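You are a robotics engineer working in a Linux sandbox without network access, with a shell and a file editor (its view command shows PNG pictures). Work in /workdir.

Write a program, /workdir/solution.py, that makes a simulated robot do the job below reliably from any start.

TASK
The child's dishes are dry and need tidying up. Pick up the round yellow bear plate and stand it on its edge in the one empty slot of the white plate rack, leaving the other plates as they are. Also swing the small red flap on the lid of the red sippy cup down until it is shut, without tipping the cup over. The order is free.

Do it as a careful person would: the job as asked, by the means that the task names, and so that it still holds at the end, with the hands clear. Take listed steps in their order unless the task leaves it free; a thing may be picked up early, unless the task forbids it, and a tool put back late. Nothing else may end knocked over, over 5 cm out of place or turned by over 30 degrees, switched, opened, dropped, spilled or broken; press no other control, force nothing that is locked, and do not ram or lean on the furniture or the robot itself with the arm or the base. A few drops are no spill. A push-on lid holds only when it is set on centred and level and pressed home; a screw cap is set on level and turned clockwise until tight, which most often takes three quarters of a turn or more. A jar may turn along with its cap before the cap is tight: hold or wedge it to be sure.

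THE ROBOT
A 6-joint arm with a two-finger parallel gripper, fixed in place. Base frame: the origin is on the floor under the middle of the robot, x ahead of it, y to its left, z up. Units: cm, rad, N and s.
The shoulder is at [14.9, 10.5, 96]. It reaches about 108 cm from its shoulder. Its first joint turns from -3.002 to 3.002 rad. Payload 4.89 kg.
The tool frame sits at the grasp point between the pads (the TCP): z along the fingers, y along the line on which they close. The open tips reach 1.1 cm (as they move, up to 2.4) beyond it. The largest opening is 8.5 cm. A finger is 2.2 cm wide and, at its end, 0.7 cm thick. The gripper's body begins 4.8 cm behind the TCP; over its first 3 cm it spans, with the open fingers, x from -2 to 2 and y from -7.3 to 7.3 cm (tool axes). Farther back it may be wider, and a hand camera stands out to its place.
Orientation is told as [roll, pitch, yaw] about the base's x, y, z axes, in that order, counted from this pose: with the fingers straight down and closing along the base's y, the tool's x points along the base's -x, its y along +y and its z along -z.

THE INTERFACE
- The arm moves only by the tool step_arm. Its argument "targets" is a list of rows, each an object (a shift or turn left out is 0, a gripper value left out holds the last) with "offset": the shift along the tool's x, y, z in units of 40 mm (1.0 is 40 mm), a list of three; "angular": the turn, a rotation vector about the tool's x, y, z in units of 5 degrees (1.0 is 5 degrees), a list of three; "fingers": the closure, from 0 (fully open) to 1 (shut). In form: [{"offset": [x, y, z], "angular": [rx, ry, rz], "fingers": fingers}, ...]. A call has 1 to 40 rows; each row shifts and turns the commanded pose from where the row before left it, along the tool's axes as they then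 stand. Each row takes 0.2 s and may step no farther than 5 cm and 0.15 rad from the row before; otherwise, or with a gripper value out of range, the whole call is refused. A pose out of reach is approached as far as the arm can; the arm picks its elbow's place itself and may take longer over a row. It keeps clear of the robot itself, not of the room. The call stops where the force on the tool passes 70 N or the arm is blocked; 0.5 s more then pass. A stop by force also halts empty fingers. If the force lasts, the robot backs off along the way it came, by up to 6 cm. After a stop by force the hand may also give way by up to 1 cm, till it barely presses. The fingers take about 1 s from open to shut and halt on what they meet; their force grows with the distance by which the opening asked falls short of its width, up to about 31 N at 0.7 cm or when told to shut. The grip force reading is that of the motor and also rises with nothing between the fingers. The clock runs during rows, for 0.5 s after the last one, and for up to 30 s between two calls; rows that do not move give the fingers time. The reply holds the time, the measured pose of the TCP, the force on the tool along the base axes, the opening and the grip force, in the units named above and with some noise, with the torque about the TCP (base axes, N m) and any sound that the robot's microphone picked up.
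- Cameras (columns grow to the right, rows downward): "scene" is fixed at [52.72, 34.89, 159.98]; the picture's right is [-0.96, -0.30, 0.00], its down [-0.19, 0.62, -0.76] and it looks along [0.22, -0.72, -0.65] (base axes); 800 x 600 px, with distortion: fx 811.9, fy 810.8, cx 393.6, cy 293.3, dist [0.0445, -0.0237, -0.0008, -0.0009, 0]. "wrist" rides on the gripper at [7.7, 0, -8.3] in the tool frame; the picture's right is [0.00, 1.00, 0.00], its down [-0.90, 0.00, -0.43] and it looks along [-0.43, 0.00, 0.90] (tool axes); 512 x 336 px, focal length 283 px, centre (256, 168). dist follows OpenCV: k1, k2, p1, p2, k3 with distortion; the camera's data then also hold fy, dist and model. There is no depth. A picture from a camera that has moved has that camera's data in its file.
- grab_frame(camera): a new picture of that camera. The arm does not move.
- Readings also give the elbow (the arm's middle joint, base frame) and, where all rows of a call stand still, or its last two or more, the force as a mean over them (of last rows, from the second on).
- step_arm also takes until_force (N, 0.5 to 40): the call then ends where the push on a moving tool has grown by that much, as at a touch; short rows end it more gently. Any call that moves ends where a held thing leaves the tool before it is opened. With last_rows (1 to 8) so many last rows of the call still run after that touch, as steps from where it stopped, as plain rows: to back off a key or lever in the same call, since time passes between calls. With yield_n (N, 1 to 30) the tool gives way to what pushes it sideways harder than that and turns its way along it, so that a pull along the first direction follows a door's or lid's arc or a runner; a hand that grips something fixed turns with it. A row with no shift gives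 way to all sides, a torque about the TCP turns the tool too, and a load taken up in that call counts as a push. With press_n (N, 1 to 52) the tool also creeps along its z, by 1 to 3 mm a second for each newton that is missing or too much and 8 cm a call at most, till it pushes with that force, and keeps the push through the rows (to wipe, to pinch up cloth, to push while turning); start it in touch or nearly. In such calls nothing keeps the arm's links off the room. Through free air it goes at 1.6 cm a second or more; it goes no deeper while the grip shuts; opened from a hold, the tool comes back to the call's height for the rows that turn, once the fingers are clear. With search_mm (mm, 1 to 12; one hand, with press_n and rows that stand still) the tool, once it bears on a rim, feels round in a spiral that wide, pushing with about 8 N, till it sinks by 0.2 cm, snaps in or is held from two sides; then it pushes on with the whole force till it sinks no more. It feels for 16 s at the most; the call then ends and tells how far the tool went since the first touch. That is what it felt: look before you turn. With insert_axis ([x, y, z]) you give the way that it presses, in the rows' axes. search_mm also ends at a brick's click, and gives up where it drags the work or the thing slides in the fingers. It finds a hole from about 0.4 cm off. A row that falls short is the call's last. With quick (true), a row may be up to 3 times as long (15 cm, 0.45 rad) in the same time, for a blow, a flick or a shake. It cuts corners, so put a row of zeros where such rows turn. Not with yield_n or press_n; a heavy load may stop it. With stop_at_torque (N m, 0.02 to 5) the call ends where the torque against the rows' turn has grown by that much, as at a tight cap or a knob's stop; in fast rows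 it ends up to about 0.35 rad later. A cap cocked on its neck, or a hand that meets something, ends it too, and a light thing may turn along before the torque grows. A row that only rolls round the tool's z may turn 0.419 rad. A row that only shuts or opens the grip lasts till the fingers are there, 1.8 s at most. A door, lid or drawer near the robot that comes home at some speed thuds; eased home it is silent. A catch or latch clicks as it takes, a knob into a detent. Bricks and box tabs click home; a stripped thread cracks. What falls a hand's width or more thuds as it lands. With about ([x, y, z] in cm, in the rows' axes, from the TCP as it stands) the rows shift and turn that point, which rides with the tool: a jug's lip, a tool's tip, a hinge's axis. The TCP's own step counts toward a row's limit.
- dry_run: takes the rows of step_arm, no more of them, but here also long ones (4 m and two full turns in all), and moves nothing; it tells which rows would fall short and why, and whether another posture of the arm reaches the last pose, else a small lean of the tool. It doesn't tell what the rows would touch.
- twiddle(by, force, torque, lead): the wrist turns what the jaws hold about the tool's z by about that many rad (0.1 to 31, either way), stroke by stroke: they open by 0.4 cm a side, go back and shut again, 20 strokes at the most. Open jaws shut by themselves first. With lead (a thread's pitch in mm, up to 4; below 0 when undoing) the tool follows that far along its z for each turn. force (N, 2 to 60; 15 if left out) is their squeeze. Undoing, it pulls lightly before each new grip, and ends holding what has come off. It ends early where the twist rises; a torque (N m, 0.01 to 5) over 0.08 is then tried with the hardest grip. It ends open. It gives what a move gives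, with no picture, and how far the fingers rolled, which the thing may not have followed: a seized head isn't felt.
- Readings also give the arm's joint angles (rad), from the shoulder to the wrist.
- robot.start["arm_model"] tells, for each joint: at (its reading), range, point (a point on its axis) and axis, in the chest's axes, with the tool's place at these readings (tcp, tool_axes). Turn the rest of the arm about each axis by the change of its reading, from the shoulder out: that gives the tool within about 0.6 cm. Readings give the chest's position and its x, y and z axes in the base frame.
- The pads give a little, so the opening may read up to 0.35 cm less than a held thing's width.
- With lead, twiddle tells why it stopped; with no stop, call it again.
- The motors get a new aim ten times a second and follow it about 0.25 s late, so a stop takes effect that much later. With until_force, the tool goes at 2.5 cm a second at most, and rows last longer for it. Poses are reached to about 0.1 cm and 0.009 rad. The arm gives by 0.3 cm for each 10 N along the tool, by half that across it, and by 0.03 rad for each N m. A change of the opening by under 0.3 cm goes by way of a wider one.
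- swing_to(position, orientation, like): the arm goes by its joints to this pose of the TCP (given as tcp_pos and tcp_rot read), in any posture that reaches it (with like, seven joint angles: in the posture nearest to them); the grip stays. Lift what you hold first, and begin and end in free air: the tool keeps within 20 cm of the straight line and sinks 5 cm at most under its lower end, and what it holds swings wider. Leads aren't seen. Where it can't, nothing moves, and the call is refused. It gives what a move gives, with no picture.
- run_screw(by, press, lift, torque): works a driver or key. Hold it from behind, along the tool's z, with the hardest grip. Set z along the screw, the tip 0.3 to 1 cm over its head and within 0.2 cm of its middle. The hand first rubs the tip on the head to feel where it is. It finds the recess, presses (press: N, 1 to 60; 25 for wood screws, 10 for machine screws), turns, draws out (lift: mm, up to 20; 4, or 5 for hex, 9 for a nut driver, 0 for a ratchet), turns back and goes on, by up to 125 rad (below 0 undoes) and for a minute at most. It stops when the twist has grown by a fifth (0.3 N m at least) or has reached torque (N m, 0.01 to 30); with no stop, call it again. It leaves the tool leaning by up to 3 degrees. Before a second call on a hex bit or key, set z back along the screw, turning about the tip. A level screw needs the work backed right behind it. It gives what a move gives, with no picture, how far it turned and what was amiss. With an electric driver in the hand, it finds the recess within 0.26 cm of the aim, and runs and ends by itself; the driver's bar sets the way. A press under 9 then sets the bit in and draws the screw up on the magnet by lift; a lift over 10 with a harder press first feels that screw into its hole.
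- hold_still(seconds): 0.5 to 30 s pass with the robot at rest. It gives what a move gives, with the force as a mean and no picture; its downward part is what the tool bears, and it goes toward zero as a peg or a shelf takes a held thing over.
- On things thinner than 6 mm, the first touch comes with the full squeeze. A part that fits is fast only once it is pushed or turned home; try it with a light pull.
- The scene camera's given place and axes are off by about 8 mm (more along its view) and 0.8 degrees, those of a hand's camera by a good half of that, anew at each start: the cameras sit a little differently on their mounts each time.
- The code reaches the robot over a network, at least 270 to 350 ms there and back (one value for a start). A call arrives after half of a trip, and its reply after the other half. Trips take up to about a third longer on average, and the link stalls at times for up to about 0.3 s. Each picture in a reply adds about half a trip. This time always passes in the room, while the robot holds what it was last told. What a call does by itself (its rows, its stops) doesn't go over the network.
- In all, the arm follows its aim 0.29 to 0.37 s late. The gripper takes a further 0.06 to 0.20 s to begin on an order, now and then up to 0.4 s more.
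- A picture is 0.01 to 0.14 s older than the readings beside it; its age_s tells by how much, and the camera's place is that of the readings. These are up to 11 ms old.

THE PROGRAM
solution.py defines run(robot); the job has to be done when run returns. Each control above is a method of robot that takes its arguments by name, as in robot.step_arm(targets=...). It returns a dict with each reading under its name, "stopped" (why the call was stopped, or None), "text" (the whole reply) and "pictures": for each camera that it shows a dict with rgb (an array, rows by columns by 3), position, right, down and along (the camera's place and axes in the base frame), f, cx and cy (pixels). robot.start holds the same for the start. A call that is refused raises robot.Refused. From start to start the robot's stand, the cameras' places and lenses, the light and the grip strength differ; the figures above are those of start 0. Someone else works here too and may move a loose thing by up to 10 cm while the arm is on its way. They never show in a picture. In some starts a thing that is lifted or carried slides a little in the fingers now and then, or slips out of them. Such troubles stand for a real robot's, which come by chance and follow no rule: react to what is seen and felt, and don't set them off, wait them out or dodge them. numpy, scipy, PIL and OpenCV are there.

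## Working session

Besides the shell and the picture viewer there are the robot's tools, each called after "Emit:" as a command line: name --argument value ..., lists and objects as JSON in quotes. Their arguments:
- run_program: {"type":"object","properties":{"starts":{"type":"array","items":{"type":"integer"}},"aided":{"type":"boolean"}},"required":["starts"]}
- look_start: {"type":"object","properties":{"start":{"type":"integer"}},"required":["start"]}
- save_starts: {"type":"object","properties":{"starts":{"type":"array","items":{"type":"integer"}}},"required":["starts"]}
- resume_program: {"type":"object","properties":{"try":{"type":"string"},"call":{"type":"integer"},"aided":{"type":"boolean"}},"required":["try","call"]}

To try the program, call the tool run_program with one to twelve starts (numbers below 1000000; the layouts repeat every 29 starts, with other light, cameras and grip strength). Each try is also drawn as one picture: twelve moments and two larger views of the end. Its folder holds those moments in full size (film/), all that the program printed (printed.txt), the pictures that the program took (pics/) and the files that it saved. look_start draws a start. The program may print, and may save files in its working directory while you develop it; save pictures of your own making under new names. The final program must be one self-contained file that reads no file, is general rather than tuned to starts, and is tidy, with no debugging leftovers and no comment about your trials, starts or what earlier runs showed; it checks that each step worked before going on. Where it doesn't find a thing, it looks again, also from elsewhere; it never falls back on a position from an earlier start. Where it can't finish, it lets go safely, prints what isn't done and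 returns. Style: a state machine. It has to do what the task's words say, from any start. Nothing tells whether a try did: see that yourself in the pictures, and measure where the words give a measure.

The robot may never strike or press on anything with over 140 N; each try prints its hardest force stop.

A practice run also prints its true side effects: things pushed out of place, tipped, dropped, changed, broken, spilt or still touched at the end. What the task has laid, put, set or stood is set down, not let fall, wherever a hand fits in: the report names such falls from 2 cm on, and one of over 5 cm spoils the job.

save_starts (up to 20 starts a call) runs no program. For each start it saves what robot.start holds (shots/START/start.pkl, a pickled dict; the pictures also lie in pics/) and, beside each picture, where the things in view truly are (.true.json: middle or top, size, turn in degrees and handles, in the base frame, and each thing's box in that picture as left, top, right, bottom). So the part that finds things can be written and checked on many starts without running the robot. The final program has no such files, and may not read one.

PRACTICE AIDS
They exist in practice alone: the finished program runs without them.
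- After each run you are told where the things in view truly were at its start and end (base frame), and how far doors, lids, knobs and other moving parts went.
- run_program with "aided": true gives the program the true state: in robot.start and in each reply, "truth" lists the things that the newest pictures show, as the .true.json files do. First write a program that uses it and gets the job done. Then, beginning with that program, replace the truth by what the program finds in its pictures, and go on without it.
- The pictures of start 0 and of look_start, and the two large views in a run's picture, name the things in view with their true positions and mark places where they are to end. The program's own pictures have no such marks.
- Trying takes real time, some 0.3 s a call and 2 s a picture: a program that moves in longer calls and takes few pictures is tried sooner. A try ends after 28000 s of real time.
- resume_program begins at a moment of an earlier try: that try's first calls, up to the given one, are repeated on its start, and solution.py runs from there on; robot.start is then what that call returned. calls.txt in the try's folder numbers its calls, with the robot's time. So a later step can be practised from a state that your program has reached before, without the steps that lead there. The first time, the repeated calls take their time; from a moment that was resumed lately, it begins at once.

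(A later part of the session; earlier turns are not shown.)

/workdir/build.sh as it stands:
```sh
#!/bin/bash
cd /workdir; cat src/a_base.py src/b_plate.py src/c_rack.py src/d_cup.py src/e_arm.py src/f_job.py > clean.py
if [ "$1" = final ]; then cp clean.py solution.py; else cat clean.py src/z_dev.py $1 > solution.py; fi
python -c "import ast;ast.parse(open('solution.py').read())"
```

```bash
cd /workdir && cat src/c_rack.py src/d_cup.py
```

```text
# ---------------------------------------------------------------- seeing the rack

@dataclass
class Slot:
    origin: np.ndarray  # on the counter, under the middle of the slot
    yaw: float          # of the way across the slot, from its front wire to its back wire
    share: float = 0.0  # of the wires that was seen
    measured: bool = False  # closely, from several sides

    def place(self, local):
        return self.origin + np.asarray(local, float) @ turn(Z, self.yaw).T

    def local(self, place):
        return (place - self.origin) @ turn(Z, self.yaw)

    def upright_plate(self, rise, aside=0.0):
        """A plate in the slot's plane, so far above and beside its seat, with more room behind it than before."""
        return Plate(self.place([-PLATE_DEPTH / 2 - 0.2, aside, SEAT_HEIGHT + rise]), -heading(self.yaw))

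    def outline(self):
        """Points on the rack, taken to hold a plate in every slot behind this one."""
        corners = [(x, y, 2.5) for x in np.arange(-4, RACK_SLOTS * WIRE_PITCH, 1.5) for y in (-8.5, 8.5)]
        plates = [circle(np.array([slot * WIRE_PITCH - 1.2, 0, SEAT_HEIGHT]), X, PLATE_RADIUS + 0.4, 36)
                  for slot in range(1, RACK_SLOTS + 1)]
        return self.place(np.vstack(slot_wires(30) + plates + [corners]))


def slot_wires(count=60):
    """The front and the back wire of a slot, in the slot's own axes."""
    half = np.array(WIRE_SHAPE, float)
    knots = np.vstack([half[:0:-1] * [-1, 1], half])
    run = np.r_[0, np.cumsum(np.linalg.norm(np.diff(knots, axis=0), axis=1))]
    wire = CubicSpline(run, knots)(np.linspace(0, run[-1], count))
    return [np.column_stack([np.full(count, side * WIRE_PITCH / 2), wire[::side]]) for side in (-1, 1)]


def wire_ridge(view, points, lines):
    """Score where a pale wire crosses the warm colour of a plate."""
    warm = sample(view.warm, lines)
    slope = gaussian_filter1d(warm, 1.5, axis=1, order=1)
    half = int(round(np.median(view.pixels_per_cm(points)) * WIRE_WIDTH))
    edges = np.minimum(-np.roll(slope, half, axis=1), np.roll(slope, -half, axis=1))
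    flanks = np.minimum(np.roll(warm, half + 4, axis=1), np.roll(warm, -half - 4, axis=1))
    return np.where(flanks - warm > 0.06, np.maximum(edges, 0), 0)


def pale_line(view, points, lines):
    """Score where a pale wire crosses anything darker."""
    slope = gaussian_filter1d(np.log(sample(view.pale, lines) + 1), 1.5, axis=1, order=1)
    half = int(round(np.median(view.pixels_per_cm(points)) * WIRE_WIDTH))
    return np.maximum(np.minimum(np.roll(slope, half, axis=1), -np.roll(slope, -half, axis=1)) - 0.005, 0)


def fit_slot(views, guess, fit_mount=False):
    """Refine a guess of the slot. Returns it with the camera's mount."""
    wires = np.vstack(slot_wires())
    values, mount, share = fit_curve(views, lambda v: v[:3] + wires @ turn(Z, v[3]).T, wire_ridge,
                                     np.r_[guess.origin, guess.yaw], [3, 3, 2, 10], [1.4, 0.7, 0.4, 0.25], fit_mount)
    return Slot(values[:3], values[3], share), mount


def shows_front_wire(view, slot):
    """Whether the slot's front wire is seen where it was measured."""
    wire = slot.place(slot_wires()[0])
    shift, _, share = fit_curve([view], lambda v: wire + v, pale_line, np.zeros(3), [0.5, 0.5, 0.05], [0.4, 0.25])
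    return share > 0.4 and np.linalg.norm(shift) < 0.6


def find_slot(view, counter):
    """Find two neighbouring wires with no plate between them, on a counter of about this height."""
    thin = cv2.morphologyEx(view.warm, cv2.MORPH_BLACKHAT, cv2.getStructuringElement(cv2.MORPH_ELLIPSE, (13, 13)))
    thin = np.clip(thin - 0.05, 0, 0.15)
    rows, columns = np.nonzero(thin[::2, ::2] > 0.08)
    if not len(rows):
        return None
    thin = cv2.GaussianBlur(thin, (0, 0), 1.2)
    dip = np.array([WIRE_PITCH / 2, *WIRE_SHAPE[0]])
    wires = np.vstack(slot_wires(25)) - dip
    guesses = []
    for height in counter + np.array([-2.0, 0.0, 2.0]):
        dips = np.array([view.at_height(pixel, height + dip[2]) for pixel in 2 * np.column_stack([columns, rows])])
        for yaw in range(-48, 49, 8):
            score = sample(thin, view.project(dips[:, None] + wires @ turn(Z, yaw).T)).mean(1)
            guesses.append((score.max(), Slot(dips[score.argmax()] - turn(Z, yaw) @ dip, yaw)))
    guesses.sort(key=lambda guess: -guess[0])
    return best_seen([fit_slot([view], guess)[0] for _, guess in guesses[:4] if within_reach(guess.origin)], 0.45)


# ---------------------------------------------------------------- seeing the cup

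@dataclass
class Cup:
    top: np.ndarray       # the middle of the lid's disc
    handles: float = 0.0  # the bearing of one handle; the other is opposite
    share: float = 0.0    # of the disc's edge that was seen

    def outline(self):
        depths = np.arange(0.5, CUP_HEIGHT, 1.5)
        body = [circle(self.top - depth * Z, Z, CUP_RADIUS, 20) for depth in depths]
        handles = [self.top - depth * Z + side * CUP_HANDLE_REACH * heading(self.handles)
                   for depth in depths[1:-1] for side in (-1, 1)]
        return np.vstack(body + handles + [circle(self.top + 2.8 * Z, Z, 1.5, 8)])


@dataclass
class Flap:
    hinge: np.ndarray
    yaw: float    # of the way in which it shuts
    angle: float  # 0 when shut


def dark_line(view, points, lines):
    """Score a thin dark line, as runs round the lid's disc."""
    shade = np.log(sample(view.light, lines) + 1)
    return np.maximum(gaussian_filter1d(shade, 2.5, axis=1, order=2) - 0.001, 0)


def fit_cup(views, guess, rise=2.0):
    """Refine a guess of the cup; `rise` is how far its height may be off."""
    edge = circle(np.zeros(3), Z, LID_DISC_RADIUS, 60)
    top, _, share = fit_curve(views, lambda v: v + edge, dark_line, guess.top, [2, 2, rise], [0.5, 0.3, 0.2])
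    return Cup(top, guess.handles, share)


def guess_cups(view, grounds):
    """Red patches on a grey disc within a mint ring, as cups that stand at these heights; the likeliest first."""
    steps = np.arange(-3, 3.01, 0.3)
    shifts = np.stack(np.meshgrid(steps, steps, [0.0]), axis=-1).reshape(-1, 3)
    guesses = []
    for middle, patch in blobs(view.red > 0.35, 15):
        for place in view.at_height(middle, grounds + CUP_HEIGHT + 1):
            if within_reach(place) and 0.5 < patch.sum() / view.pixels_per_cm(place) ** 2 < 12:
                tops = place - Z + shifts
                ring, disc = (sample(view.mint, view.project(tops[:, None] + circle(0, Z, radius, 24))).mean(1)
                              for radius in (LID_DISC_RADIUS + 0.5, LID_DISC_RADIUS - 0.5))
                guesses.append(((ring - disc).max(), Cup(tops[(ring - disc).argmax()])))
    guesses.sort(key=lambda guess: -guess[0])
    return [cup for contrast, cup in guesses[:4] if contrast > 0.3]


def find_cup(views, grounds):
    """The cup as it best fits these views or, where they are too coarse for a fit, the likeliest guess."""
    guesses = [guess for view in views for guess in guess_cups(view, grounds)]
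    if not guesses:
        return None
    cup = best_seen([fit_cup(views, guess) for guess in guesses], 0.6) or guesses[0]
    bows = np.array([(side * reach, 0, -depth) for side in (-1, 1) for reach, depth in CUP_HANDLE_SHAPE])
    cup.handles = max(range(0, 180, 4), key=lambda yaw: sum(
        sample(view.mint, view.project(cup.top + bows @ turn(Z, yaw).T)).sum() for view in views))
    return cup


def flap_outline(view, flap, pixels):
    """How much the flap covers each of these pixels."""
    axes = turn(Z, flap.yaw) @ turn(Y, -flap.angle)
    depth = np.full(len(pixels), -np.inf)
    for box in FLAP_BOXES:
        corners = np.stack(np.meshgrid(*box), axis=-1).reshape(-1, 3)
        hull = ConvexHull(view.project(flap.hinge + corners @ axes.T)).equations
        depth = np.maximum(depth, -(pixels @ hull[:, :2].T + hull[:, 2]).max(1))
    return 0.5 + 0.5 * np.tanh(depth)


def fit_flap(views, cup):
    """Find how the flap stands by matching its outline to the red on the lid; None if it doesn't match."""
    patches = []
    for view in views:
        room = np.vstack([circle(cup.top, Z, LID_DISC_RADIUS + 0.3, 16), circle(cup.top + 3.3 * Z, Z, 2.2, 8)])
        mask = np.zeros(view.red.shape, np.uint8)
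        cv2.fillConvexPoly(mask, cv2.convexHull(np.int32(view.project(room))), 1)
        rows, columns = np.nonzero(mask[::2, ::2])
        patches.append((view, 2.0 * np.column_stack([columns, rows]),
                        np.clip((view.red[::2, ::2][rows, columns] - 0.28) / 0.15, 0, 1)))

    def flap_at(values):
        return Flap(cup.top + turn(Z, values[0]) @ FLAP_HINGE + values[2:], values[0], values[1])

    def misses(values):
        flap = flap_at(values)
        return np.concatenate([flap_outline(view, flap, pixels) - red for view, pixels, red in patches]
                              + [values[2:] / 0.05])

    starts = [np.array([yaw, angle, 0, 0, 0.]) for yaw in range(0, 360, 20) for angle in range(0, 121, 20)]
    starts.sort(key=lambda values: np.sum(misses(values) ** 2))
    best = min((least_squares(misses, start, x_scale=[10, 10, 0.1, 0.1, 0.1], max_nfev=20)
                for start in starts[:3]), key=lambda fit: fit.cost)
    red_area = sum(red.sum() for _, _, red in patches)
    return flap_at(best.x) if 2 * best.cost < 0.4 * red_area else None
```

```bash
cd /workdir && cat src/e_arm.py src/z_dev.py
```

```text
# ---------------------------------------------------------------- moving

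class Hindered(Exception):
    """A move that should have been free did not arrive."""


class Arm:
    def __init__(self, robot):
        self.robot = robot
        self.read(robot.start)

    def read(self, reply):
        self.pose = Pose(np.array(reply['tcp_pos'], float),
                         Rotation.from_euler('xyz', reply['tcp_rot']).as_matrix() @ FINGERS_DOWN)
        self.opening = reply['width']
        self.stopped = bool(reply.get('stopped'))

    def rows(self, path, step, swing):
        """Rows that lead through the path, each within `step` cm and `swing` rad."""
        rows, pose = [], self.pose
        for goal in path:
            shift, rotation = goal.at - pose.at, pose.rotation_to(goal)
            count = max(1, int(np.ceil(max(np.linalg.norm(shift) / step, np.linalg.norm(rotation) / swing))))
            rows += [{'offset': (shift @ pose.toward(goal, i / count).axes / count / 4).tolist(),
                      'angular': (np.degrees(rotation) / count / 5).tolist()} for i in range(count)]
            pose = goal
        return rows

    def can_follow(self, path, spare=0.0):
        """Whether the arm reaches each pose of the path with so much of its length to spare."""
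        path = [pose.shifted(spare * unit(pose.at - SHOULDER)) for pose in path]
        return 'would fall short' not in self.robot.dry_run(targets=self.rows(path, 100.0, 3.2))['text']

    def follow(self, path, step=4.0, opening=None, touch=None):
        """Follow a path, with `touch` (N) only till that force is met. True if the hand got to its end."""
        rows = self.rows(path, step, 0.148)
        if opening is not None:
            rows[0]['fingers'] = 1 - opening / FULL_OPENING
        options = {'until_force': touch} if touch else {}
        for first in range(0, len(rows), 40):
            self.read(self.robot.step_arm(targets=rows[first:first + 40], **options))
            if self.stopped:
                return False
        return np.linalg.norm(self.pose.at - path[-1].at) < 1.0

    def go(self, path, **options):
        if not self.follow(path, **options):
            raise Hindered('the hand did not get through')

    def set_fingers(self, opening):
        self.read(self.robot.step_arm(targets=[{'fingers': 1 - opening / FULL_OPENING}]))

    @property
    def pinches_wall(self):
        return 0.12 < self.opening < 1.0


def camera_pose(eye, target, down):
    """The hand's pose from which its camera, at `eye`, looks at `target` with `down` low in the picture."""
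    along = unit(target - eye)
    down = unit(down - along * (along @ down))
    axes = Rotation.from_matrix(np.column_stack([np.cross(down, along), down, along]) @ CAMERA_AXES.T).as_matrix()
    return Pose(eye - axes @ CAMERA_PLACE, axes)


def hand_clearance(obstacles, path):
    balls = np.array([pose.at + HAND_BALLS[:, :3] @ pose.axes.T for pose in path])
    return (obstacles.query(balls)[0] - HAND_BALLS[:, 3]).min()


def wall_axes(inward, normal, side):
    """The hand's axes for pinching the wall where `inward` leads to the plate's middle.

    `side` is 1 for the camera on the hand's right and -1 for its left.
    """
    along = turn(np.cross(normal, inward), PLATE_WALL_SLOPE) @ inward
    across = side * np.cross(inward, normal)
    return np.column_stack([across, np.cross(along, across), along])


def carry_axes(yaw, tilt, side):
    """The hand's axes for holding the plate by its top, its face tilted toward the bearing `yaw`."""
    return turn(Z, yaw) @ turn(Y, tilt) @ wall_axes(X, Z, side)


def placing(pose, plate, target):
    """The hand's pose that takes the plate, as it is held at `pose`, to the target."""
    rotation = Rotation.align_vectors([target.normal], [plate.normal])[0].as_matrix()
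    return pose.turned(rotation, plate.centre).shifted(target.centre - plate.centre)


def rocking(pose, plate, goal, ground):
    """Go toward the goal at the height that keeps the plate's lowest edge just over the ground.

    A plate held level would pry itself out of the fingers; this way its far edge can rest.
    """
    path = []
    for share in moments(20):
        turned = pose.toward(goal, share)
        moved = plate.carried(pose, turned)
        gap = 0.05 + 0.45 * min(1, moved.tilt / CARRY_TILT) ** 2
        path.append(turned.shifted((ground + gap - moved.bottom) * Z))
    return path


@dataclass
class Grasp:
    """A way to take the plate by its wall and bring it upright to the rack."""
    plate: Plate
    inward: np.ndarray
    side: int
    rise: float  # how far above its seat the plate is turned

    def pose(self, radius, height, opening=GRIP_OPENING):
        """The hand with its lower pad's edge at this radius and this height over the plate's underside."""
        axes = wall_axes(self.inward, self.plate.normal, self.side)
        edge = self.plate.centre - radius * self.inward + (height - PLATE_DEPTH) * self.plate.normal
        return Pose(edge - FINGER_TIP * axes[:, 2] - self.side * opening / 2 * axes[:, 1], axes)

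    def beside(self, height):
        return self.pose(PLATE_RADIUS + 1.8, TIP_ON_GROUND + height)

    def around(self, height=0.15, opening=GRIP_OPENING):
        return self.pose(PLATE_FOOT_RADIUS - 0.4, TIP_ON_GROUND + height, opening)

    def hover(self):
        return self.beside(15.0).shifted(-5 * self.inward)

    def tipping(self, pose, plate):
        """From the grip on: tip the plate up on its far edge, drawing it in if it lies far out."""
        axes = carry_axes(bearing(self.inward), max(CARRY_TILT, self.plate.tilt), self.side)
        outward = (pose.at - SHOULDER) * [1, 1, 0]
        draw = max(0, np.linalg.norm(outward) - REACH_POINTING_DOWN) * unit(outward)
        return rocking(pose, plate, Pose(pose.at - draw, axes), plate.bottom)

    def lifting(self, pose, plate, slot):
        """From there: lift it beside the rack, turning it to face the way the other plates do."""
        final_yaw, tilt = slot.yaw - 180 * self.side, max(CARRY_TILT, self.plate.tilt)
        yaw = final_yaw + self.side * ((self.side * (bearing(self.inward) - final_yaw) + 90) % 360 - 90)
        step_up = max(0, slot.origin[2] - plate.bottom) * Z
        path = pose.gently_to(pose.shifted(step_up)) if step_up[2] > 1 else []
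        start, in_hand = plate.centre + step_up, (plate.centre - pose.at) @ pose.axes
        way = slot.upright_plate(self.rise, np.sign(slot.local(start)[1]) * ROOM_TO_TURN).centre - start
        for t in moments(40):
            over, up, turned = ease(t, 0.1, 0.5), ease(t, 0, 0.4), ease(t, 0.15, 1)
            axes = carry_axes(yaw + turned * (final_yaw - yaw), tilt + turned * (90 - tilt), self.side)
            path.append(Pose(start + way * [over, over, up] - axes @ in_hand, axes))
        return path


def ranked_grasps(plate, slot, obstacles):
    """The grasps that keep clear of the obstacles, best first, each with the main poses of its way."""
    lies_near = np.linalg.norm(np.abs(slot.local(plate.centre)) - [0, ROOM_TO_TURN, PLATE_DEPTH]) < 22
    rises = (6, 10, RISE_OVER_SLOT) if lies_near else (RISE_OVER_SLOT, RISE_OVER_SLOT + 5)
    ranked = []
    for yaw, side, rise in product(range(-78, 79, 6), (1, -1), rises):
        grasp = Grasp(plate, unit(np.cross(heading(yaw + 90), plate.normal) + 1e-6 * heading(yaw)), side, rise)
        if grasp.inward[2] > 0.05:
            continue
        coming = [grasp.hover(), grasp.beside(8), grasp.beside(3), grasp.beside(0), grasp.around()]
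        grip = grasp.around(opening=0.5)
        tipping = grasp.tipping(grip, plate)
        going = tipping[7::4] + grasp.lifting(tipping[-1], plate.carried(grip, tipping[-1]), slot)[::-2][::-1]
        held = [plate.carried(grip, pose) for pose in going]
        clearance = min(hand_clearance(obstacles, coming + going),
                        obstacles.query([moved.outline() for moved in held])[0].min())
        merit = min(clearance, 1.5) - 0.012 * abs(bearing(grip.axes[:, 2])) - 6 * grasp.inward[2] - 0.1 * rise
        if clearance > 0.3:
            seating = [placing(going[-1], held[-1], slot.upright_plate(height)) for height in (RISE_OVER_SLOT, 0)]
            ranked.append((merit, grasp, coming + going + seating))
    ranked.sort(key=lambda entry: -entry[0])
    return [entry[1:] for entry in ranked]


# ================= development wrapper (never part of the final file)
import pickle as _pk, time as _tm, traceback as _tb
np.set_printoptions(precision=2, suppress=True, linewidth=200)
class _Spy:
    def __init__(s, r):
        s.r = r; s.start = r.start; s.Refused = r.Refused; s.log = []; s.f = open('moves.txt', 'w', buffering=1); s.state = ''; s.T = {}
    def __getattr__(s, name):
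        def call(**kw):
            rep = getattr(s.r, name)(**kw); s.log.append((s.state, rep))
            if name == 'step_arm':
                print('  ', len(s.log), len(kw['targets']), kw.get('until_force', ''), rep['tcp_pos'], 'F', rep['contact_force'], 'w', rep['width'], 't', rep['time_s'], (rep['stopped'] or '')[:60], rep.get('heard', ''), 'REACH' if 'reach' in rep['text'] else '', file=s.f)
            elif name == 'dry_run': print('  ', len(s.log), 'dry', rep['text'][:90], file=s.f)
            else:
                print('  ', len(s.log), 'pic', kw, file=s.f)
                for t in rep.get('truth', []):
                    n = t['name']
                    if n in ('yellow bear plate', 'sippy cup flap', 'front plate rack slot', 'sippy cup lid'):
                        pos = np.array(t.get('centre', t.get('top')))
                        if n not in s.T or abs(pos - s.T[n]).max() > .15: print('      TRUTH', n, pos, t.get('yaw'), t.get('tilt'), t.get('now'), file=s.f)
                        s.T[n] = pos
            return rep
        return call
def _wrap(name):
    f = getattr(Job, name)
    def g(self):
        spy = self.robot; spy.state = name; print(name.upper(), file=spy.f); t = _tm.process_time()
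        out = f(self)
        p = self.plate and (self.held_plate() if self.grip_pose else self.plate)
        print('   ->', out and out.name, 'cpu %.1f' % (_tm.process_time() - t), 'plate', p and (p.centre - p.normal, p.normal, round(p.share, 2)), 'slot', self.slot and (self.slot.origin, round(self.slot.yaw, 1), round(self.slot.share, 2)),
              'cup', self.cup and (self.cup.top, self.cup.handles, round(self.cup.share, 2)), 'flap', self.flap and np.array([self.flap.yaw, self.flap.angle]),
              'grasp', self.grasp and (round(bearing(self.grasp.inward)), self.grasp.side, self.grasp.rise), file=spy.f)
        return out
    setattr(Job, name, g)
for _s in State: _wrap(_s.name.lower())
def run(robot):
    spy = _Spy(robot); job = Job(spy)
    try:
        if 'prepare' in globals(): prepare(job)
        job.run()
    finally: _pk.dump(spy.log, open('log.pkl', 'wb'))
```

```bash
cd /workdir && cat src/f_job.py
```

```text
# ---------------------------------------------------------------- the job

class State(Enum):
    SURVEY = auto()
    MEASURE_SLOT = auto()
    PLAN_GRASP = auto()
    APPROACH = auto()
    GRIP = auto()
    TIP_UP = auto()
    LIFT = auto()
    ENTER = auto()
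    HOLD_OVER_SLOT = auto()
    SEAT = auto()
    RELEASE = auto()
    CHECK_PLATE = auto()
    PUT_BACK = auto()
    WITHDRAW = auto()
    CHECK_FLAP = auto()
    SHUT_FLAP = auto()
    FINISH = auto()


class Job:
    """The state machine: each state is the method of its name, which returns the next state."""

    def __init__(self, robot):
        self.robot = robot
        self.arm = Arm(robot)
        self.gains = {}
        self.mount = np.zeros(6)
        self.counter = None  # its height
        self.plate = self.slot = self.cup = self.flap = None
        self.grasp = self.way_back = None
        self.grip_pose = None  # the hand's pose that goes with self.plate while the plate is held
        self.to_do = ['plate', 'flap']
        self.not_done = []
        self.visits = Counter()

    def run(self):
        state = State.SURVEY
        while state is not State.FINISH:
            self.visits[state] += 1
            if self.visits[state] > MAX_VISITS:
                self.visits.clear()
                state = self.give_up(f'too many attempts at {state.name}')
                continue
            try:
                state = getattr(self, state.name.lower())()
            except (Hindered, self.robot.Refused) as trouble:
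                print(f'{state.name}: {trouble}')
                state = State.PUT_BACK if self.holding and state is not State.PUT_BACK else State.WITHDRAW
        self.finish()

    def give_up(self, reason):
        if not self.to_do:
            return State.FINISH
        self.not_done.append((self.to_do.pop(0), reason))
        return State.PUT_BACK if self.holding else State.WITHDRAW

    def next_part(self):
        if not self.to_do:
            return State.FINISH
        return State.CHECK_FLAP if self.to_do[0] == 'flap' and self.cup else State.SURVEY

    # ------------------------------------------------------------ looking and travelling

    def look(self, camera='wrist'):
        picture = self.robot.grab_frame(camera=camera)['pictures'][camera]
        if camera not in self.gains:
            self.gains[camera] = grey_gain(picture)
        return View(picture, self.gains[camera], self.mount if camera == 'wrist' else np.zeros(6))

    def obstacles(self, things):
        return cKDTree(np.vstack([thing.outline() for thing in things if thing] + [np.zeros(3)]))

    def travel(self, goal, opening=FULL_OPENING):
        """Go through free air, in an arc where the straight way passes close to something."""
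        obstacles = self.obstacles([self.plate, self.slot, self.cup])
        start = self.arm.pose
        arcs = [[start.toward(goal, t).shifted(height * np.sin(np.pi * t) * Z) for t in moments(8)]
                for height in (0, 5, 10)]
        arcs.sort(key=lambda arc: -min(hand_clearance(obstacles, arc[:-1]), 3.0))
        self.arm.go(arcs[0], opening=opening)

    def look_from(self, eye, target, down=X, opening=FULL_OPENING):
        self.travel(camera_pose(eye, target, down), opening)
        return self.look()

    def look_at_slot(self, flank):
        """Look into the slot from ahead (0) or a flank (1 or -1), with the camera rolled differently for each."""
        eye = self.slot.place([-21.5, 1.5 * abs(flank) + 10.5 * flank, 29.5])
        return self.look_from(eye, self.slot.place([1, 0, 10]), heading(self.slot.yaw - 90 * flank))

    def spot_cup(self, views):
        if self.counter is None:
            return find_cup(views, SHOULDER[2] + np.arange(-24.0, 8, 2))
        return find_cup(views, self.counter + np.array([-2.0, 0.0, 2.0]))

    @property
    def holding(self):
        return self.grip_pose is not None and self.arm.pinches_wall

    def held_plate(self):
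        return self.plate.carried(self.grip_pose, self.arm.pose)

    def holding_at(self, rise, aside=0.0):
        return placing(self.arm.pose, self.held_plate(), self.slot.upright_plate(rise, aside))

    def measure_held(self):
        """See where the plate sits in the hand now, as it may have slid or swung. True if its rim was seen."""
        view, held, along = self.look(), self.held_plate(), self.arm.pose.axes[:, 2]
        tips = self.arm.pose.at + FINGER_TIP * along
        guesses = []
        for slide, swing in ((0, 0), (-0.6, 0), (0.7, 0), (1.4, 0), (1.4, 8), (1.4, 16), (0, -8), (0, -16)):
            rotation = turn(np.cross(held.centre - tips, along), swing)
            guesses.append(Plate(tips + rotation @ (held.centre + slide * along - tips), rotation @ held.normal))
        seen = best_seen([fit_plate([view], guess, reach, 0.15) for guess in guesses for reach in (0.8, 2.0)], 0.4)
        if seen:
            self.plate, self.grip_pose = seen, self.arm.pose
        return seen is not None

    def carry(self, path, **options):
        """Follow a path with the plate. False if the plate has left the hand."""
        arrived = self.arm.follow(path, **options)
        if self.holding and not arrived:
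            raise Hindered('the plate did not get through')
        if not self.holding:
            print('The plate slipped out of the fingers.')
        return self.holding

    # ------------------------------------------------------------ states: finding things

    def survey(self):
        """Look over the counter, from one place after another, till all that is needed has been seen."""
        wants_plate = self.to_do[0] == 'plate'
        scene = self.look('scene')
        glimpse = find_plate([scene], any_tilt=False)
        spots = [glimpse.centre] if glimpse else []
        spots += [SHOULDER + 75 * heading(way) - 6 * Z for way in (-20, 0, -40, 20)]
        views, plate, cup = [], None, None
        for pose in (camera_pose(spot + [-37, 0, 44], spot - 5 * X, X) for spot in spots):
            if not self.arm.can_follow([pose]):
                continue
            self.travel(pose)
            views.append(self.look())
            if wants_plate:
                self.plate = plate = plate or find_plate(views[-1:])
                if plate and self.counter is None:
                    self.counter = plate.bottom
                if plate and not self.slot:
                    self.slot = best_seen([find_slot(view, self.counter) for view in views], 0)
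            self.cup = cup = cup or self.spot_cup(views[-1:]) or self.spot_cup([scene])
            if wants_plate and plate and self.slot:
                return State.CHECK_PLATE if self.stands_in_slot(plate, 3.0) else State.MEASURE_SLOT
            if cup and not wants_plate:
                return State.CHECK_FLAP
        missing = 'cup' if not wants_plate else 'empty slot' if plate else 'plate'
        return self.give_up(f'the {missing} was not to be seen')

    def measure_slot(self):
        """Measure the slot closely, and with it how the camera sits on the hand."""
        if self.slot.measured:
            return State.PLAN_GRASP
        views = [self.look_at_slot(flank) for flank in (1, 0, -1)]
        slot, mount = fit_slot(views, self.slot, fit_mount=True)
        if slot.share < 0.65:
            self.slot = find_slot(views[-1], self.counter)
            return State.MEASURE_SLOT if self.slot else State.SURVEY
        self.slot, self.mount, self.counter = replace(slot, measured=True), mount, slot.origin[2]
        return State.PLAN_GRASP

    # ------------------------------------------------------------ states: the plate

    def plan_grasp(self):
        """Measure the plate and choose where on its rim to take it."""
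        aim = self.plate.centre
        views = [self.look_from(aim + [-24, side, 31], aim - 2 * X) for side in (-5, 5)]
        self.plate = find_plate(views)
        self.cup = self.spot_cup(views) or self.cup
        if self.plate is None:
            return State.SURVEY
        if self.stands_in_slot(self.plate, 3.0):
            return State.CHECK_PLATE
        if np.linalg.norm(self.plate.centre - aim) > 6:
            return State.PLAN_GRASP
        for grasp, path in ranked_grasps(self.plate, self.slot, self.obstacles([self.slot, self.cup]))[:40]:
            if self.arm.can_follow(path, spare=1.0):
                self.grasp = grasp
                return State.APPROACH
        print('There is no clear way to take the plate as it lies.')
        return State.SURVEY

    def approach(self):
        """Bring the open fingers down beside the rim, watching that neither plate nor cup has been moved."""
        cup_before = self.spot_cup([self.look('scene')])

        def all_in_place():
            plate, scene = fit_plate([self.look()], self.plate, 1.0, 0.02), self.look('scene')
            cup = self.spot_cup([scene])
            return (plate.share > 0.45 and np.linalg.norm(plate.centre - self.plate.centre) < 0.8
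                    and not (cup and cup_before and scene.apart(cup.top, cup_before.top) > 1.5))

        self.travel(self.grasp.hover(), GRIP_OPENING)
        if not all_in_place():
            return State.PLAN_GRASP
        self.arm.go([self.grasp.beside(2.5)], touch=4)
        return State.GRIP if all_in_place() else State.WITHDRAW

    def grip(self):
        """Feel for the mat, slide the lower finger under the wall and shut the upper one on it."""
        arm, grasp = self.arm, self.grasp
        arm.go([grasp.beside(0.7)], step=0.5, touch=4)
        if self.plate.tilt < 3 and not arm.follow([grasp.beside(-0.5)], step=0.15, touch=3):
            grasp.plate.centre[2] += arm.pose.at[2] - grasp.beside(0).at[2]
        for height in (0.15, 0.35):
            arm.follow([arm.pose.shifted((grasp.beside(height).at - arm.pose.at) @ self.plate.normal
                                         * self.plate.normal)])
            if arm.follow([grasp.around(height)], step=0.4, touch=8):
                break
        short = (grasp.around().at - arm.pose.at) @ grasp.inward
        if short > 1.5:
            return State.WITHDRAW
        for sink, opening in ((0.15, 1.8), (0.25, 0.7)):
            arm.follow([grasp.around(height - sink, opening).shifted(-short * grasp.inward)], opening=opening)
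        arm.set_fingers(0.0)
        self.grip_pose = arm.pose
        return State.TIP_UP if self.holding and self.measure_held() else State.WITHDRAW

    def tip_up(self):
        """Tip the plate up on its far edge, and see that it stays deep in the fingers."""
        self.way_back = []
        if not self.carry(self.grasp.tipping(self.arm.pose, self.held_plate())):
            return State.WITHDRAW
        expected = self.held_plate()
        if not self.measure_held():
            return State.PUT_BACK
        slide = (self.plate.centre - expected.centre) @ self.arm.pose.axes[:, 2]
        if slide > MAX_SLIDE and self.visits[State.TIP_UP] < MAX_VISITS / 2:
            print('The plate has slid in the fingers and is taken anew.')
            return State.PUT_BACK
        return State.LIFT

    def lift(self):
        """Lift the plate beside the rack and turn it upright."""
        path = self.grasp.lifting(self.arm.pose, self.held_plate(), self.slot)
        self.way_back = path[::-1]
        if not self.carry(path):
            return State.WITHDRAW
        return State.ENTER if self.measure_held() else State.PUT_BACK

    def enter(self):
        """Feel the plate's way in between the wires, till it hangs just over the bottom of the slot."""
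        _, aside, height = self.slot.local(self.held_plate().centre)
        outside, inside = self.holding_at(height - SEAT_HEIGHT, aside), self.holding_at(RISE_IN_SLOT)
        if not self.carry(self.arm.pose.gently_to(outside)):
            return State.WITHDRAW
        if self.arm.follow([inside], step=0.6, touch=4) and shows_front_wire(self.look(), self.slot):
            return State.SEAT
        if not self.holding:
            return State.WITHDRAW
        print('The plate did not get into the slot.')
        return State.HOLD_OVER_SLOT if self.carry([outside], step=1.0) else State.WITHDRAW

    def hold_over_slot(self):
        """Bring the plate over the slot, and see from there whether the rack has been moved."""
        over = self.holding_at(RISE_OVER_SLOT)
        raised = self.arm.pose.shifted((over.at[2] - self.arm.pose.at[2]) * Z)
        if not self.carry(self.arm.pose.gently_to(raised) + raised.gently_to(over)):
            return State.WITHDRAW
        if shows_front_wire(self.look(), self.slot):
            return State.ENTER if self.measure_held() else State.PUT_BACK
        print('The slot is not seen where it was.')
        self.slot = None
        return State.PUT_BACK

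    def seat(self):
        """Lower the plate till the bottom of the slot bears it."""
        self.arm.follow([self.holding_at(-RISE_IN_SLOT)], step=0.2, touch=4)
        if not self.holding:
            return State.WITHDRAW
        if self.arm.stopped:
            return State.RELEASE
        print('The plate did not find the bottom of the slot.')
        return State.HOLD_OVER_SLOT

    def release(self):
        """Lean the plate back toward the wire behind it, let go and draw the fingers off."""
        foot = self.held_plate().centre - PLATE_RADIUS * Z
        self.arm.follow([self.arm.pose.turned(turn(heading(self.slot.yaw + 90), 4), foot)], step=0.3, touch=3)
        self.arm.set_fingers(1.7)
        self.plate, self.grip_pose = self.held_plate(), None
        self.arm.go([self.arm.pose.backed_off(7)], step=1.0)
        return State.CHECK_PLATE

    def stands_in_slot(self, plate, tolerance):
        middle = plate.centre - PLATE_DEPTH / 2 * plate.normal
        return (np.all(np.abs(middle - self.slot.place([0, 0, SEAT_HEIGHT])) < tolerance)
                and angle_between(plate.normal, -heading(self.slot.yaw)) < 20)

    def check_plate(self):
        expected = Plate(self.slot.place([-0.5, 0, SEAT_HEIGHT]), turn(Z, self.slot.yaw) @ turn(Y, 5) @ -X)
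        for flank in (0, 1):
            seen = fit_plate([self.look_at_slot(flank)], expected, 2.0, 0.2)
            if seen.share > 0.55 and self.stands_in_slot(seen, 1.5):
                self.plate = seen
                self.to_do.remove('plate')
                return self.next_part()
        return State.SURVEY

    def put_back(self):
        """Take the plate back along its way and lay it down where it was."""
        arm, lying = self.arm, self.grasp.plate
        reached = np.argmin([arm.pose.distance_to(pose) for pose in self.way_back] or [0])
        way = [pose for pose in self.way_back[reached:]
               if self.plate.carried(self.grip_pose, pose).bottom > lying.bottom + 1]
        if way:
            above = way[0].shifted(max(0, arm.pose.at[2] - way[0].at[2]) * Z)
            self.carry(arm.pose.gently_to(above) + above.gently_to(way[0]) + way)
        for gap in (0.6, 1.3, 2.0):
            if not self.holding:
                return State.WITHDRAW
            self.measure_held()
            held = self.held_plate()
            laying = rocking(arm.pose, held, placing(arm.pose, held, lying), lying.bottom + gap)
            if arm.follow(laying, step=0.5, touch=10):
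                break
        arm.follow([arm.pose.shifted(-4 * Z)], step=0.2, touch=4)
        return State.WITHDRAW

    def withdraw(self):
        """Open the fingers a little, and draw them back the way they point."""
        self.grip_pose = None
        if self.arm.opening < 1.2:
            self.arm.set_fingers(1.2)
        clear = self.arm.pose.backed_off(7)
        self.arm.follow([clear], step=1.0, touch=15)
        self.arm.follow([clear.shifted([-5, 0, 6])], step=2.0)
        return self.next_part()

    # ------------------------------------------------------------ states: the flap

    def check_flap(self):
        """Measure the cup and how its flap stands."""
        aim = self.cup.top
        views = [self.look_from(aim + eye, aim, opening=0.0) for eye in ([-12, -7, 22], [-13, 5, 18])]
        self.cup = cup = self.spot_cup(views)
        if cup is None:
            return State.SURVEY
        self.flap = fit_flap(views, cup) if cup.share > 0.6 and np.linalg.norm(cup.top - aim) < 4 else None
        if self.flap is None:
            return State.CHECK_FLAP
        if self.flap.angle > FLAP_SHUT_ANGLE:
            return State.SHUT_FLAP
        self.to_do.remove('flap')
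        return self.next_part()

    def shut_flap(self):
        """With shut fingers, sweep the flap over from behind and press it lightly onto the spout."""
        arm, flap = self.arm, self.flap
        for lean in (0, 15, 30):
            axes = turn(Y, -lean) @ turn(Z, (flap.yaw + 90) % 180 - 90) @ FINGERS_DOWN
            base = flap.hinge - FINGER_TIP * axes[:, 2] + FINGER_WIDTH / 2 * np.sin(np.radians(lean)) * Z
            above, behind, past, pressed = (Pose(base + along * heading(flap.yaw) + height * Z, axes) for along, height
                                            in ((-3.4, 6.5), (-3.4, 1.25), (1.15, 1.2), (1.45, -0.5)))
            if arm.can_follow([above, behind, past, pressed]):
                break
        else:
            return self.give_up('the flap is out of reach')
        self.travel(above, opening=0.0)
        seen = fit_cup([self.look()], self.cup, 0.1)
        if seen.share > 0.5 and np.linalg.norm(seen.top - self.cup.top) < 0.5:
            if arm.follow([behind], step=0.5, touch=3) and arm.follow([past], step=0.5, touch=3):
                arm.follow([pressed], step=0.2, touch=6)
            arm.go([arm.pose.shifted((above.at[2] - arm.pose.at[2]) * Z)], step=2.0)
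        return State.CHECK_FLAP

    def finish(self):
        """Take the hand clear and tell how the job stands."""
        self.arm.follow([self.arm.pose.shifted([-12, 0, 8])], step=3.0)
        parts = {'plate': 'the yellow plate does not stand in the rack', 'flap': "the sippy cup's flap is not shut"}
        for part, reason in self.not_done:
            print(f'Not done: {parts[part]} ({reason}).')
        if not self.not_done:
            print("Done: the yellow plate stands in the rack and the sippy cup's flap is shut.")


def run(robot):
    Job(robot).run()
```

```bash
cd /workdir && ./build.sh final && wc -l solution.py && cat sm.py && cat tmp/cov.py && cat x3.py && cat tmp/t.py && cat x4.py
```

```text
1127 solution.py
import sys,glob,re,pickle,numpy as np
np.set_printoptions(precision=2,suppress=True,linewidth=200)
for d in sorted(glob.glob(f'runs/{sys.argv[1]}_start*'),key=lambda d:int(d.split('start')[1])):
    try: L=pickle.load(open(d+'/log.pkl','rb'))
    except Exception as e: print(d,'no log'); continue
    st=[l.strip() for l in open(d+'/moves.txt') if re.match(r'^[A-Z_]+$',l.strip())]
    nominal='SURVEY MEASURE_SLOT PLAN_GRASP APPROACH GRIP TIP_UP LIFT ENTER SEAT RELEASE CHECK_PLATE CHECK_FLAP SHUT_FLAP CHECK_FLAP FINISH'.split()
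    w=[r['width'] for s,r in L if s in('lift','enter','hold_over_slot','seat') and 'width' in r]
    seat=[r['tcp_pos'][2] for s,r in L if s=='seat' and 'tcp_pos' in r]
    g=[r['tcp_pos'][2] for s,r in L if s=='grip' and 'tcp_pos' in r]
    F=max(np.linalg.norm(r['contact_force']) for s,r in L if 'contact_force' in r)
    pl=[t for s,r in L for t in r.get('truth',[]) if t['name']=='yellow bear plate']
    gr=re.findall(r"grasp (\(.*\))",open(d+'/moves.txt').read())
    rel=[];pose=None
    from scipy.spatial.transform import Rotation
    for s,r in L:
        if 'tcp_pos' in r: pose=(np.array(r['tcp_pos']),Rotation.from_euler('xyz',r['tcp_rot']).as_matrix()@np.diag([-1.,1,-1]))
        if s in('grip','tip_up','lift','enter','hold_over_slot','seat') and 'wrist' in r.get('pictures',{}):
            t=[t for t in r.get('truth',[]) if t['name']=='yellow bear plate']
            rel.append(round(float(((np.array(t[0]['centre'])-pose[0])@pose[1])[2]),1) if t else None)
    print(d[5:],'ok' if st==nominal else ' '.join(st),'rel',rel,'seat',seat[-1:],'Fmax %.0f'%F,'tilt',pl[-1]['tilt'] if pl else None,gr[-1:] , [r['heard'] for s,r in L if r.get('heard') and s!='shut_flap'])
import sys,time
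exec(open('/workdir/clean.py').read())
from multiprocessing import Pool
np.set_printoptions(precision=2,suppress=True,linewidth=170)
slot=Slot(np.array([74.7,-35.9,88.]),0.0)
P0=np.array([89,-16,90.95]); C0=np.array([76.8,-2.6,98.75])
def one(a):
    what,dx,dy=a
    if np.hypot(dx,dy)>10.5: return '     '
    p=Plate(P0+(what=='p')*np.array([dx,dy,0.]),Z.copy()); c=Cup(C0+(what=='c')*np.array([dx,dy,0.]),96)
    obs=cKDTree(np.vstack([slot.outline(),c.outline()]))
    if np.linalg.norm((p.centre-c.top)[:2])<9.43+3.6 or p.centre[1]-9.43<slot.origin[1]+8.8 or p.centre[0]+9.43>103.5: return '  #  '
    if cKDTree(slot.outline()).query(c.outline())[0].min()<0.5: return '  #  '
    r=ranked_grasps(p,slot,obs)
    return '%4d%s'%(bearing(r[0][0].inward),'+' if r[0][0].side>0 else '-') if r else ' none'
for what in 'pc':
    xs=range(10,-11,-2); ys=range(10,-11,-2)
    with Pool(2) as Q: R=Q.map(one,[(what,x,y) for x in xs for y in ys])
    print(what,'   '+''.join('%5d'%y for y in ys))
    for i,x in enumerate(xs): print('%4d '%x+''.join(R[i*len(ys):(i+1)*len(ys)]))

import os
def prepare(job):
    g = globals(); f = job.robot.f
    print(os.getcwd(), job.robot.start['tcp_pos'], file=f)
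    test = TESTS[os.getcwd().split('start')[-1]] if 'start' in os.getcwd() else TESTS['any']
    print('TEST', test, file=f)
    if test[0] == 'slide':
        tip = job.tip_up
        def tip_up():
            g['MAX_SLIDE'] = -1 if job.visits[State.TIP_UP] == 1 else 0.45
            return tip()
        job.tip_up = tip_up
    if test[0] == 'wire':
        orig = shows_front_wire; n = [0]
        def fake(view, slot):
            n[0] += 1
            return n[0] > 2 and orig(view, slot)
        g['shows_front_wire'] = fake
    if test[0] == 'move':
        tip = job.tip_up
        def tip_up():
            out = tip()
            if job.visits[State.TIP_UP] == 1:
                job.arm.follow([job.arm.pose.shifted(1.0 * Z), job.arm.pose.shifted(np.array([min(test[1], 0), test[2], 1.0]))], step=1.0)
                job.grasp.plate.centre[:2] += test[1:3]
                return State.PUT_BACK
            return out
        job.tip_up = tip_up
    if test[0] == 'drop':
        lift = job.lift
        def lift2():
            if job.visits[State.LIFT] > 1: return lift()
            path = job.grasp.lifting(job.arm.pose, job.held_plate(), job.slot); job.way_back = path[::-1]
            job.arm.follow(path[:test[1]])
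            job.arm.set_fingers(1.5); job.arm.set_fingers(0.0)
            return State.WITHDRAW
        job.lift = lift2

CUPS = {'66': ([77.48, 8.09, 98.81], 259.2), '61': ([76.8, -2.62, 98.8], 184)}
MODE = 'fork'; LEAN = 15
ARC = [(-1.3, 1.75), (-0.9, 1.75), (-0.5, 1.75), (0.15, 1.65), (0.7, 1.35), (1.15, 0.9), (1.45, 0.4), (1.55, -0.5)]

import os
def prepare(job):
    arm = job.arm
    top, yaw = CUPS[os.getcwd().split('start')[-1]]
    flap = Flap(np.array(top) + turn(Z, yaw) @ FLAP_HINGE, yaw, 110)
    def angle(tag):
        T = {t['name']: t for t in job.robot.grab_frame(camera='wrist')['truth']}
        if 'sippy cup flap' not in T or 'sippy cup lid' not in T: T.update({t['name']: t for t in job.robot.grab_frame(camera='scene')['truth']})
        tip = (arm.pose.at + FINGER_TIP * arm.pose.axes[:, 2] - flap.hinge) @ turn(Z, flap.yaw)
        last = [r for s, r in job.robot.log if 'contact_force' in r][-1]
        print(tag, 'tip', tip, 'angle', T.get('sippy cup flap', {}).get('now'), 'tilt', T.get('sippy cup lid', {}).get('tilt'), T.get('sippy cup lid', {}).get('centre'), last.get('heard') or '', arm.stopped or '', file=out)
    out = open('exp.txt', 'w', buffering=1)
    def old():
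        axes = turn(Z, (flap.yaw + 90) % 180 - 90) @ FINGERS_DOWN
        base = flap.hinge - FINGER_TIP * axes[:, 2]
        P = lambda a, h: Pose(base + a * heading(flap.yaw) + h * Z, axes)
        arm.follow([P(-3.4, 1.25)], step=0.5, touch=3); angle('behind')
        for a in (-1.5, -1, -0.5, 0.2, 0.7, 1.15): arm.follow([P(a, 1.2)], step=0.5, touch=3); angle('sweep')
        for t in (0.2, 0.4, 0.6, 1.0): arm.follow([P(1.15 + 0.3 * t, 1.2 - 1.7 * t)], step=0.2, touch=6); angle('press')
        for h in (1, 4): arm.follow([P(1.4, h)], step=2); angle('lift')
        return State.FINISH
    def new():
        frame = turn(Z, flap.yaw)
        axes = frame @ turn(Y, LEAN) @ turn(Z, 180 * (np.cos(np.radians(flap.yaw)) < 0)) @ FINGERS_DOWN
        edge = FINGER_TIP * axes[:, 2] + FINGER_WIDTH / 2 * frame @ turn(Y, LEAN) @ X
        P = lambda a, h: Pose(flap.hinge + frame @ [a, 0, h] - edge, axes)
        arm.follow([P(-3, 6)], step=1); 
        arm.follow([P(-3, ARC[0][1])], step=0.5, touch=3); angle('behind')
        for a, h in ARC: arm.follow([P(a, h)], step=0.3, touch=6); angle('arc %.1f %.1f' % (a, h))
        for h in (1, 4): arm.follow([P(a, h)], step=2); angle('lift')
        return State.FINISH
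    def fork():
        frame = turn(Z, flap.yaw); H = flap.hinge + frame @ [-0.16, 0, -0.2]
        axes = turn(Z, flap.yaw % 180 - 90 + (90 if flap.yaw % 180 < 90 else -90)) @ FINGERS_DOWN
        P = lambda a, h: Pose(H + frame @ [a, 0, h + FINGER_TIP], axes)
        arm.follow([P(-0.17, 6)], step=1, opening=4.0)
        arm.follow([P(-0.17, 1.2)], step=0.5, touch=3); angle('astride')
        for o in (2.0, 1.2, 0.6): arm.set_fingers(o); angle('close %.2f' % arm.opening)
        p = P(-0.17, 1.2)
        for l in (12, 24, 36): arm.follow([p.turned(turn(frame @ Y, l - 6), H), p.turned(turn(frame @ Y, l), H)], touch=4); angle('lean %d' % l)
        arm.follow([arm.pose.backed_off(3)], step=0.5); angle('out')
        arm.follow([P(0.8, 4)], step=1, opening=0.0)
        for th in (65, 55, 40, 25, 10, 0):
            c = turn(Y, -th) @ [2.3, 0, 0.3]
            arm.follow([P(c[0], c[2] + 0.3 * np.sin(np.radians(th)))], step=0.3, touch=6); angle('arc %d' % th)
        arm.follow([P(2.3, -0.4)], step=0.2, touch=6); angle('press')
        for h in (1, 4): arm.follow([P(2.3, h)], step=2); angle('lift')
        return State.FINISH
    job.survey = {'old': old, 'new': new, 'fork': fork}[MODE]; job.finish = lambda: None
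```

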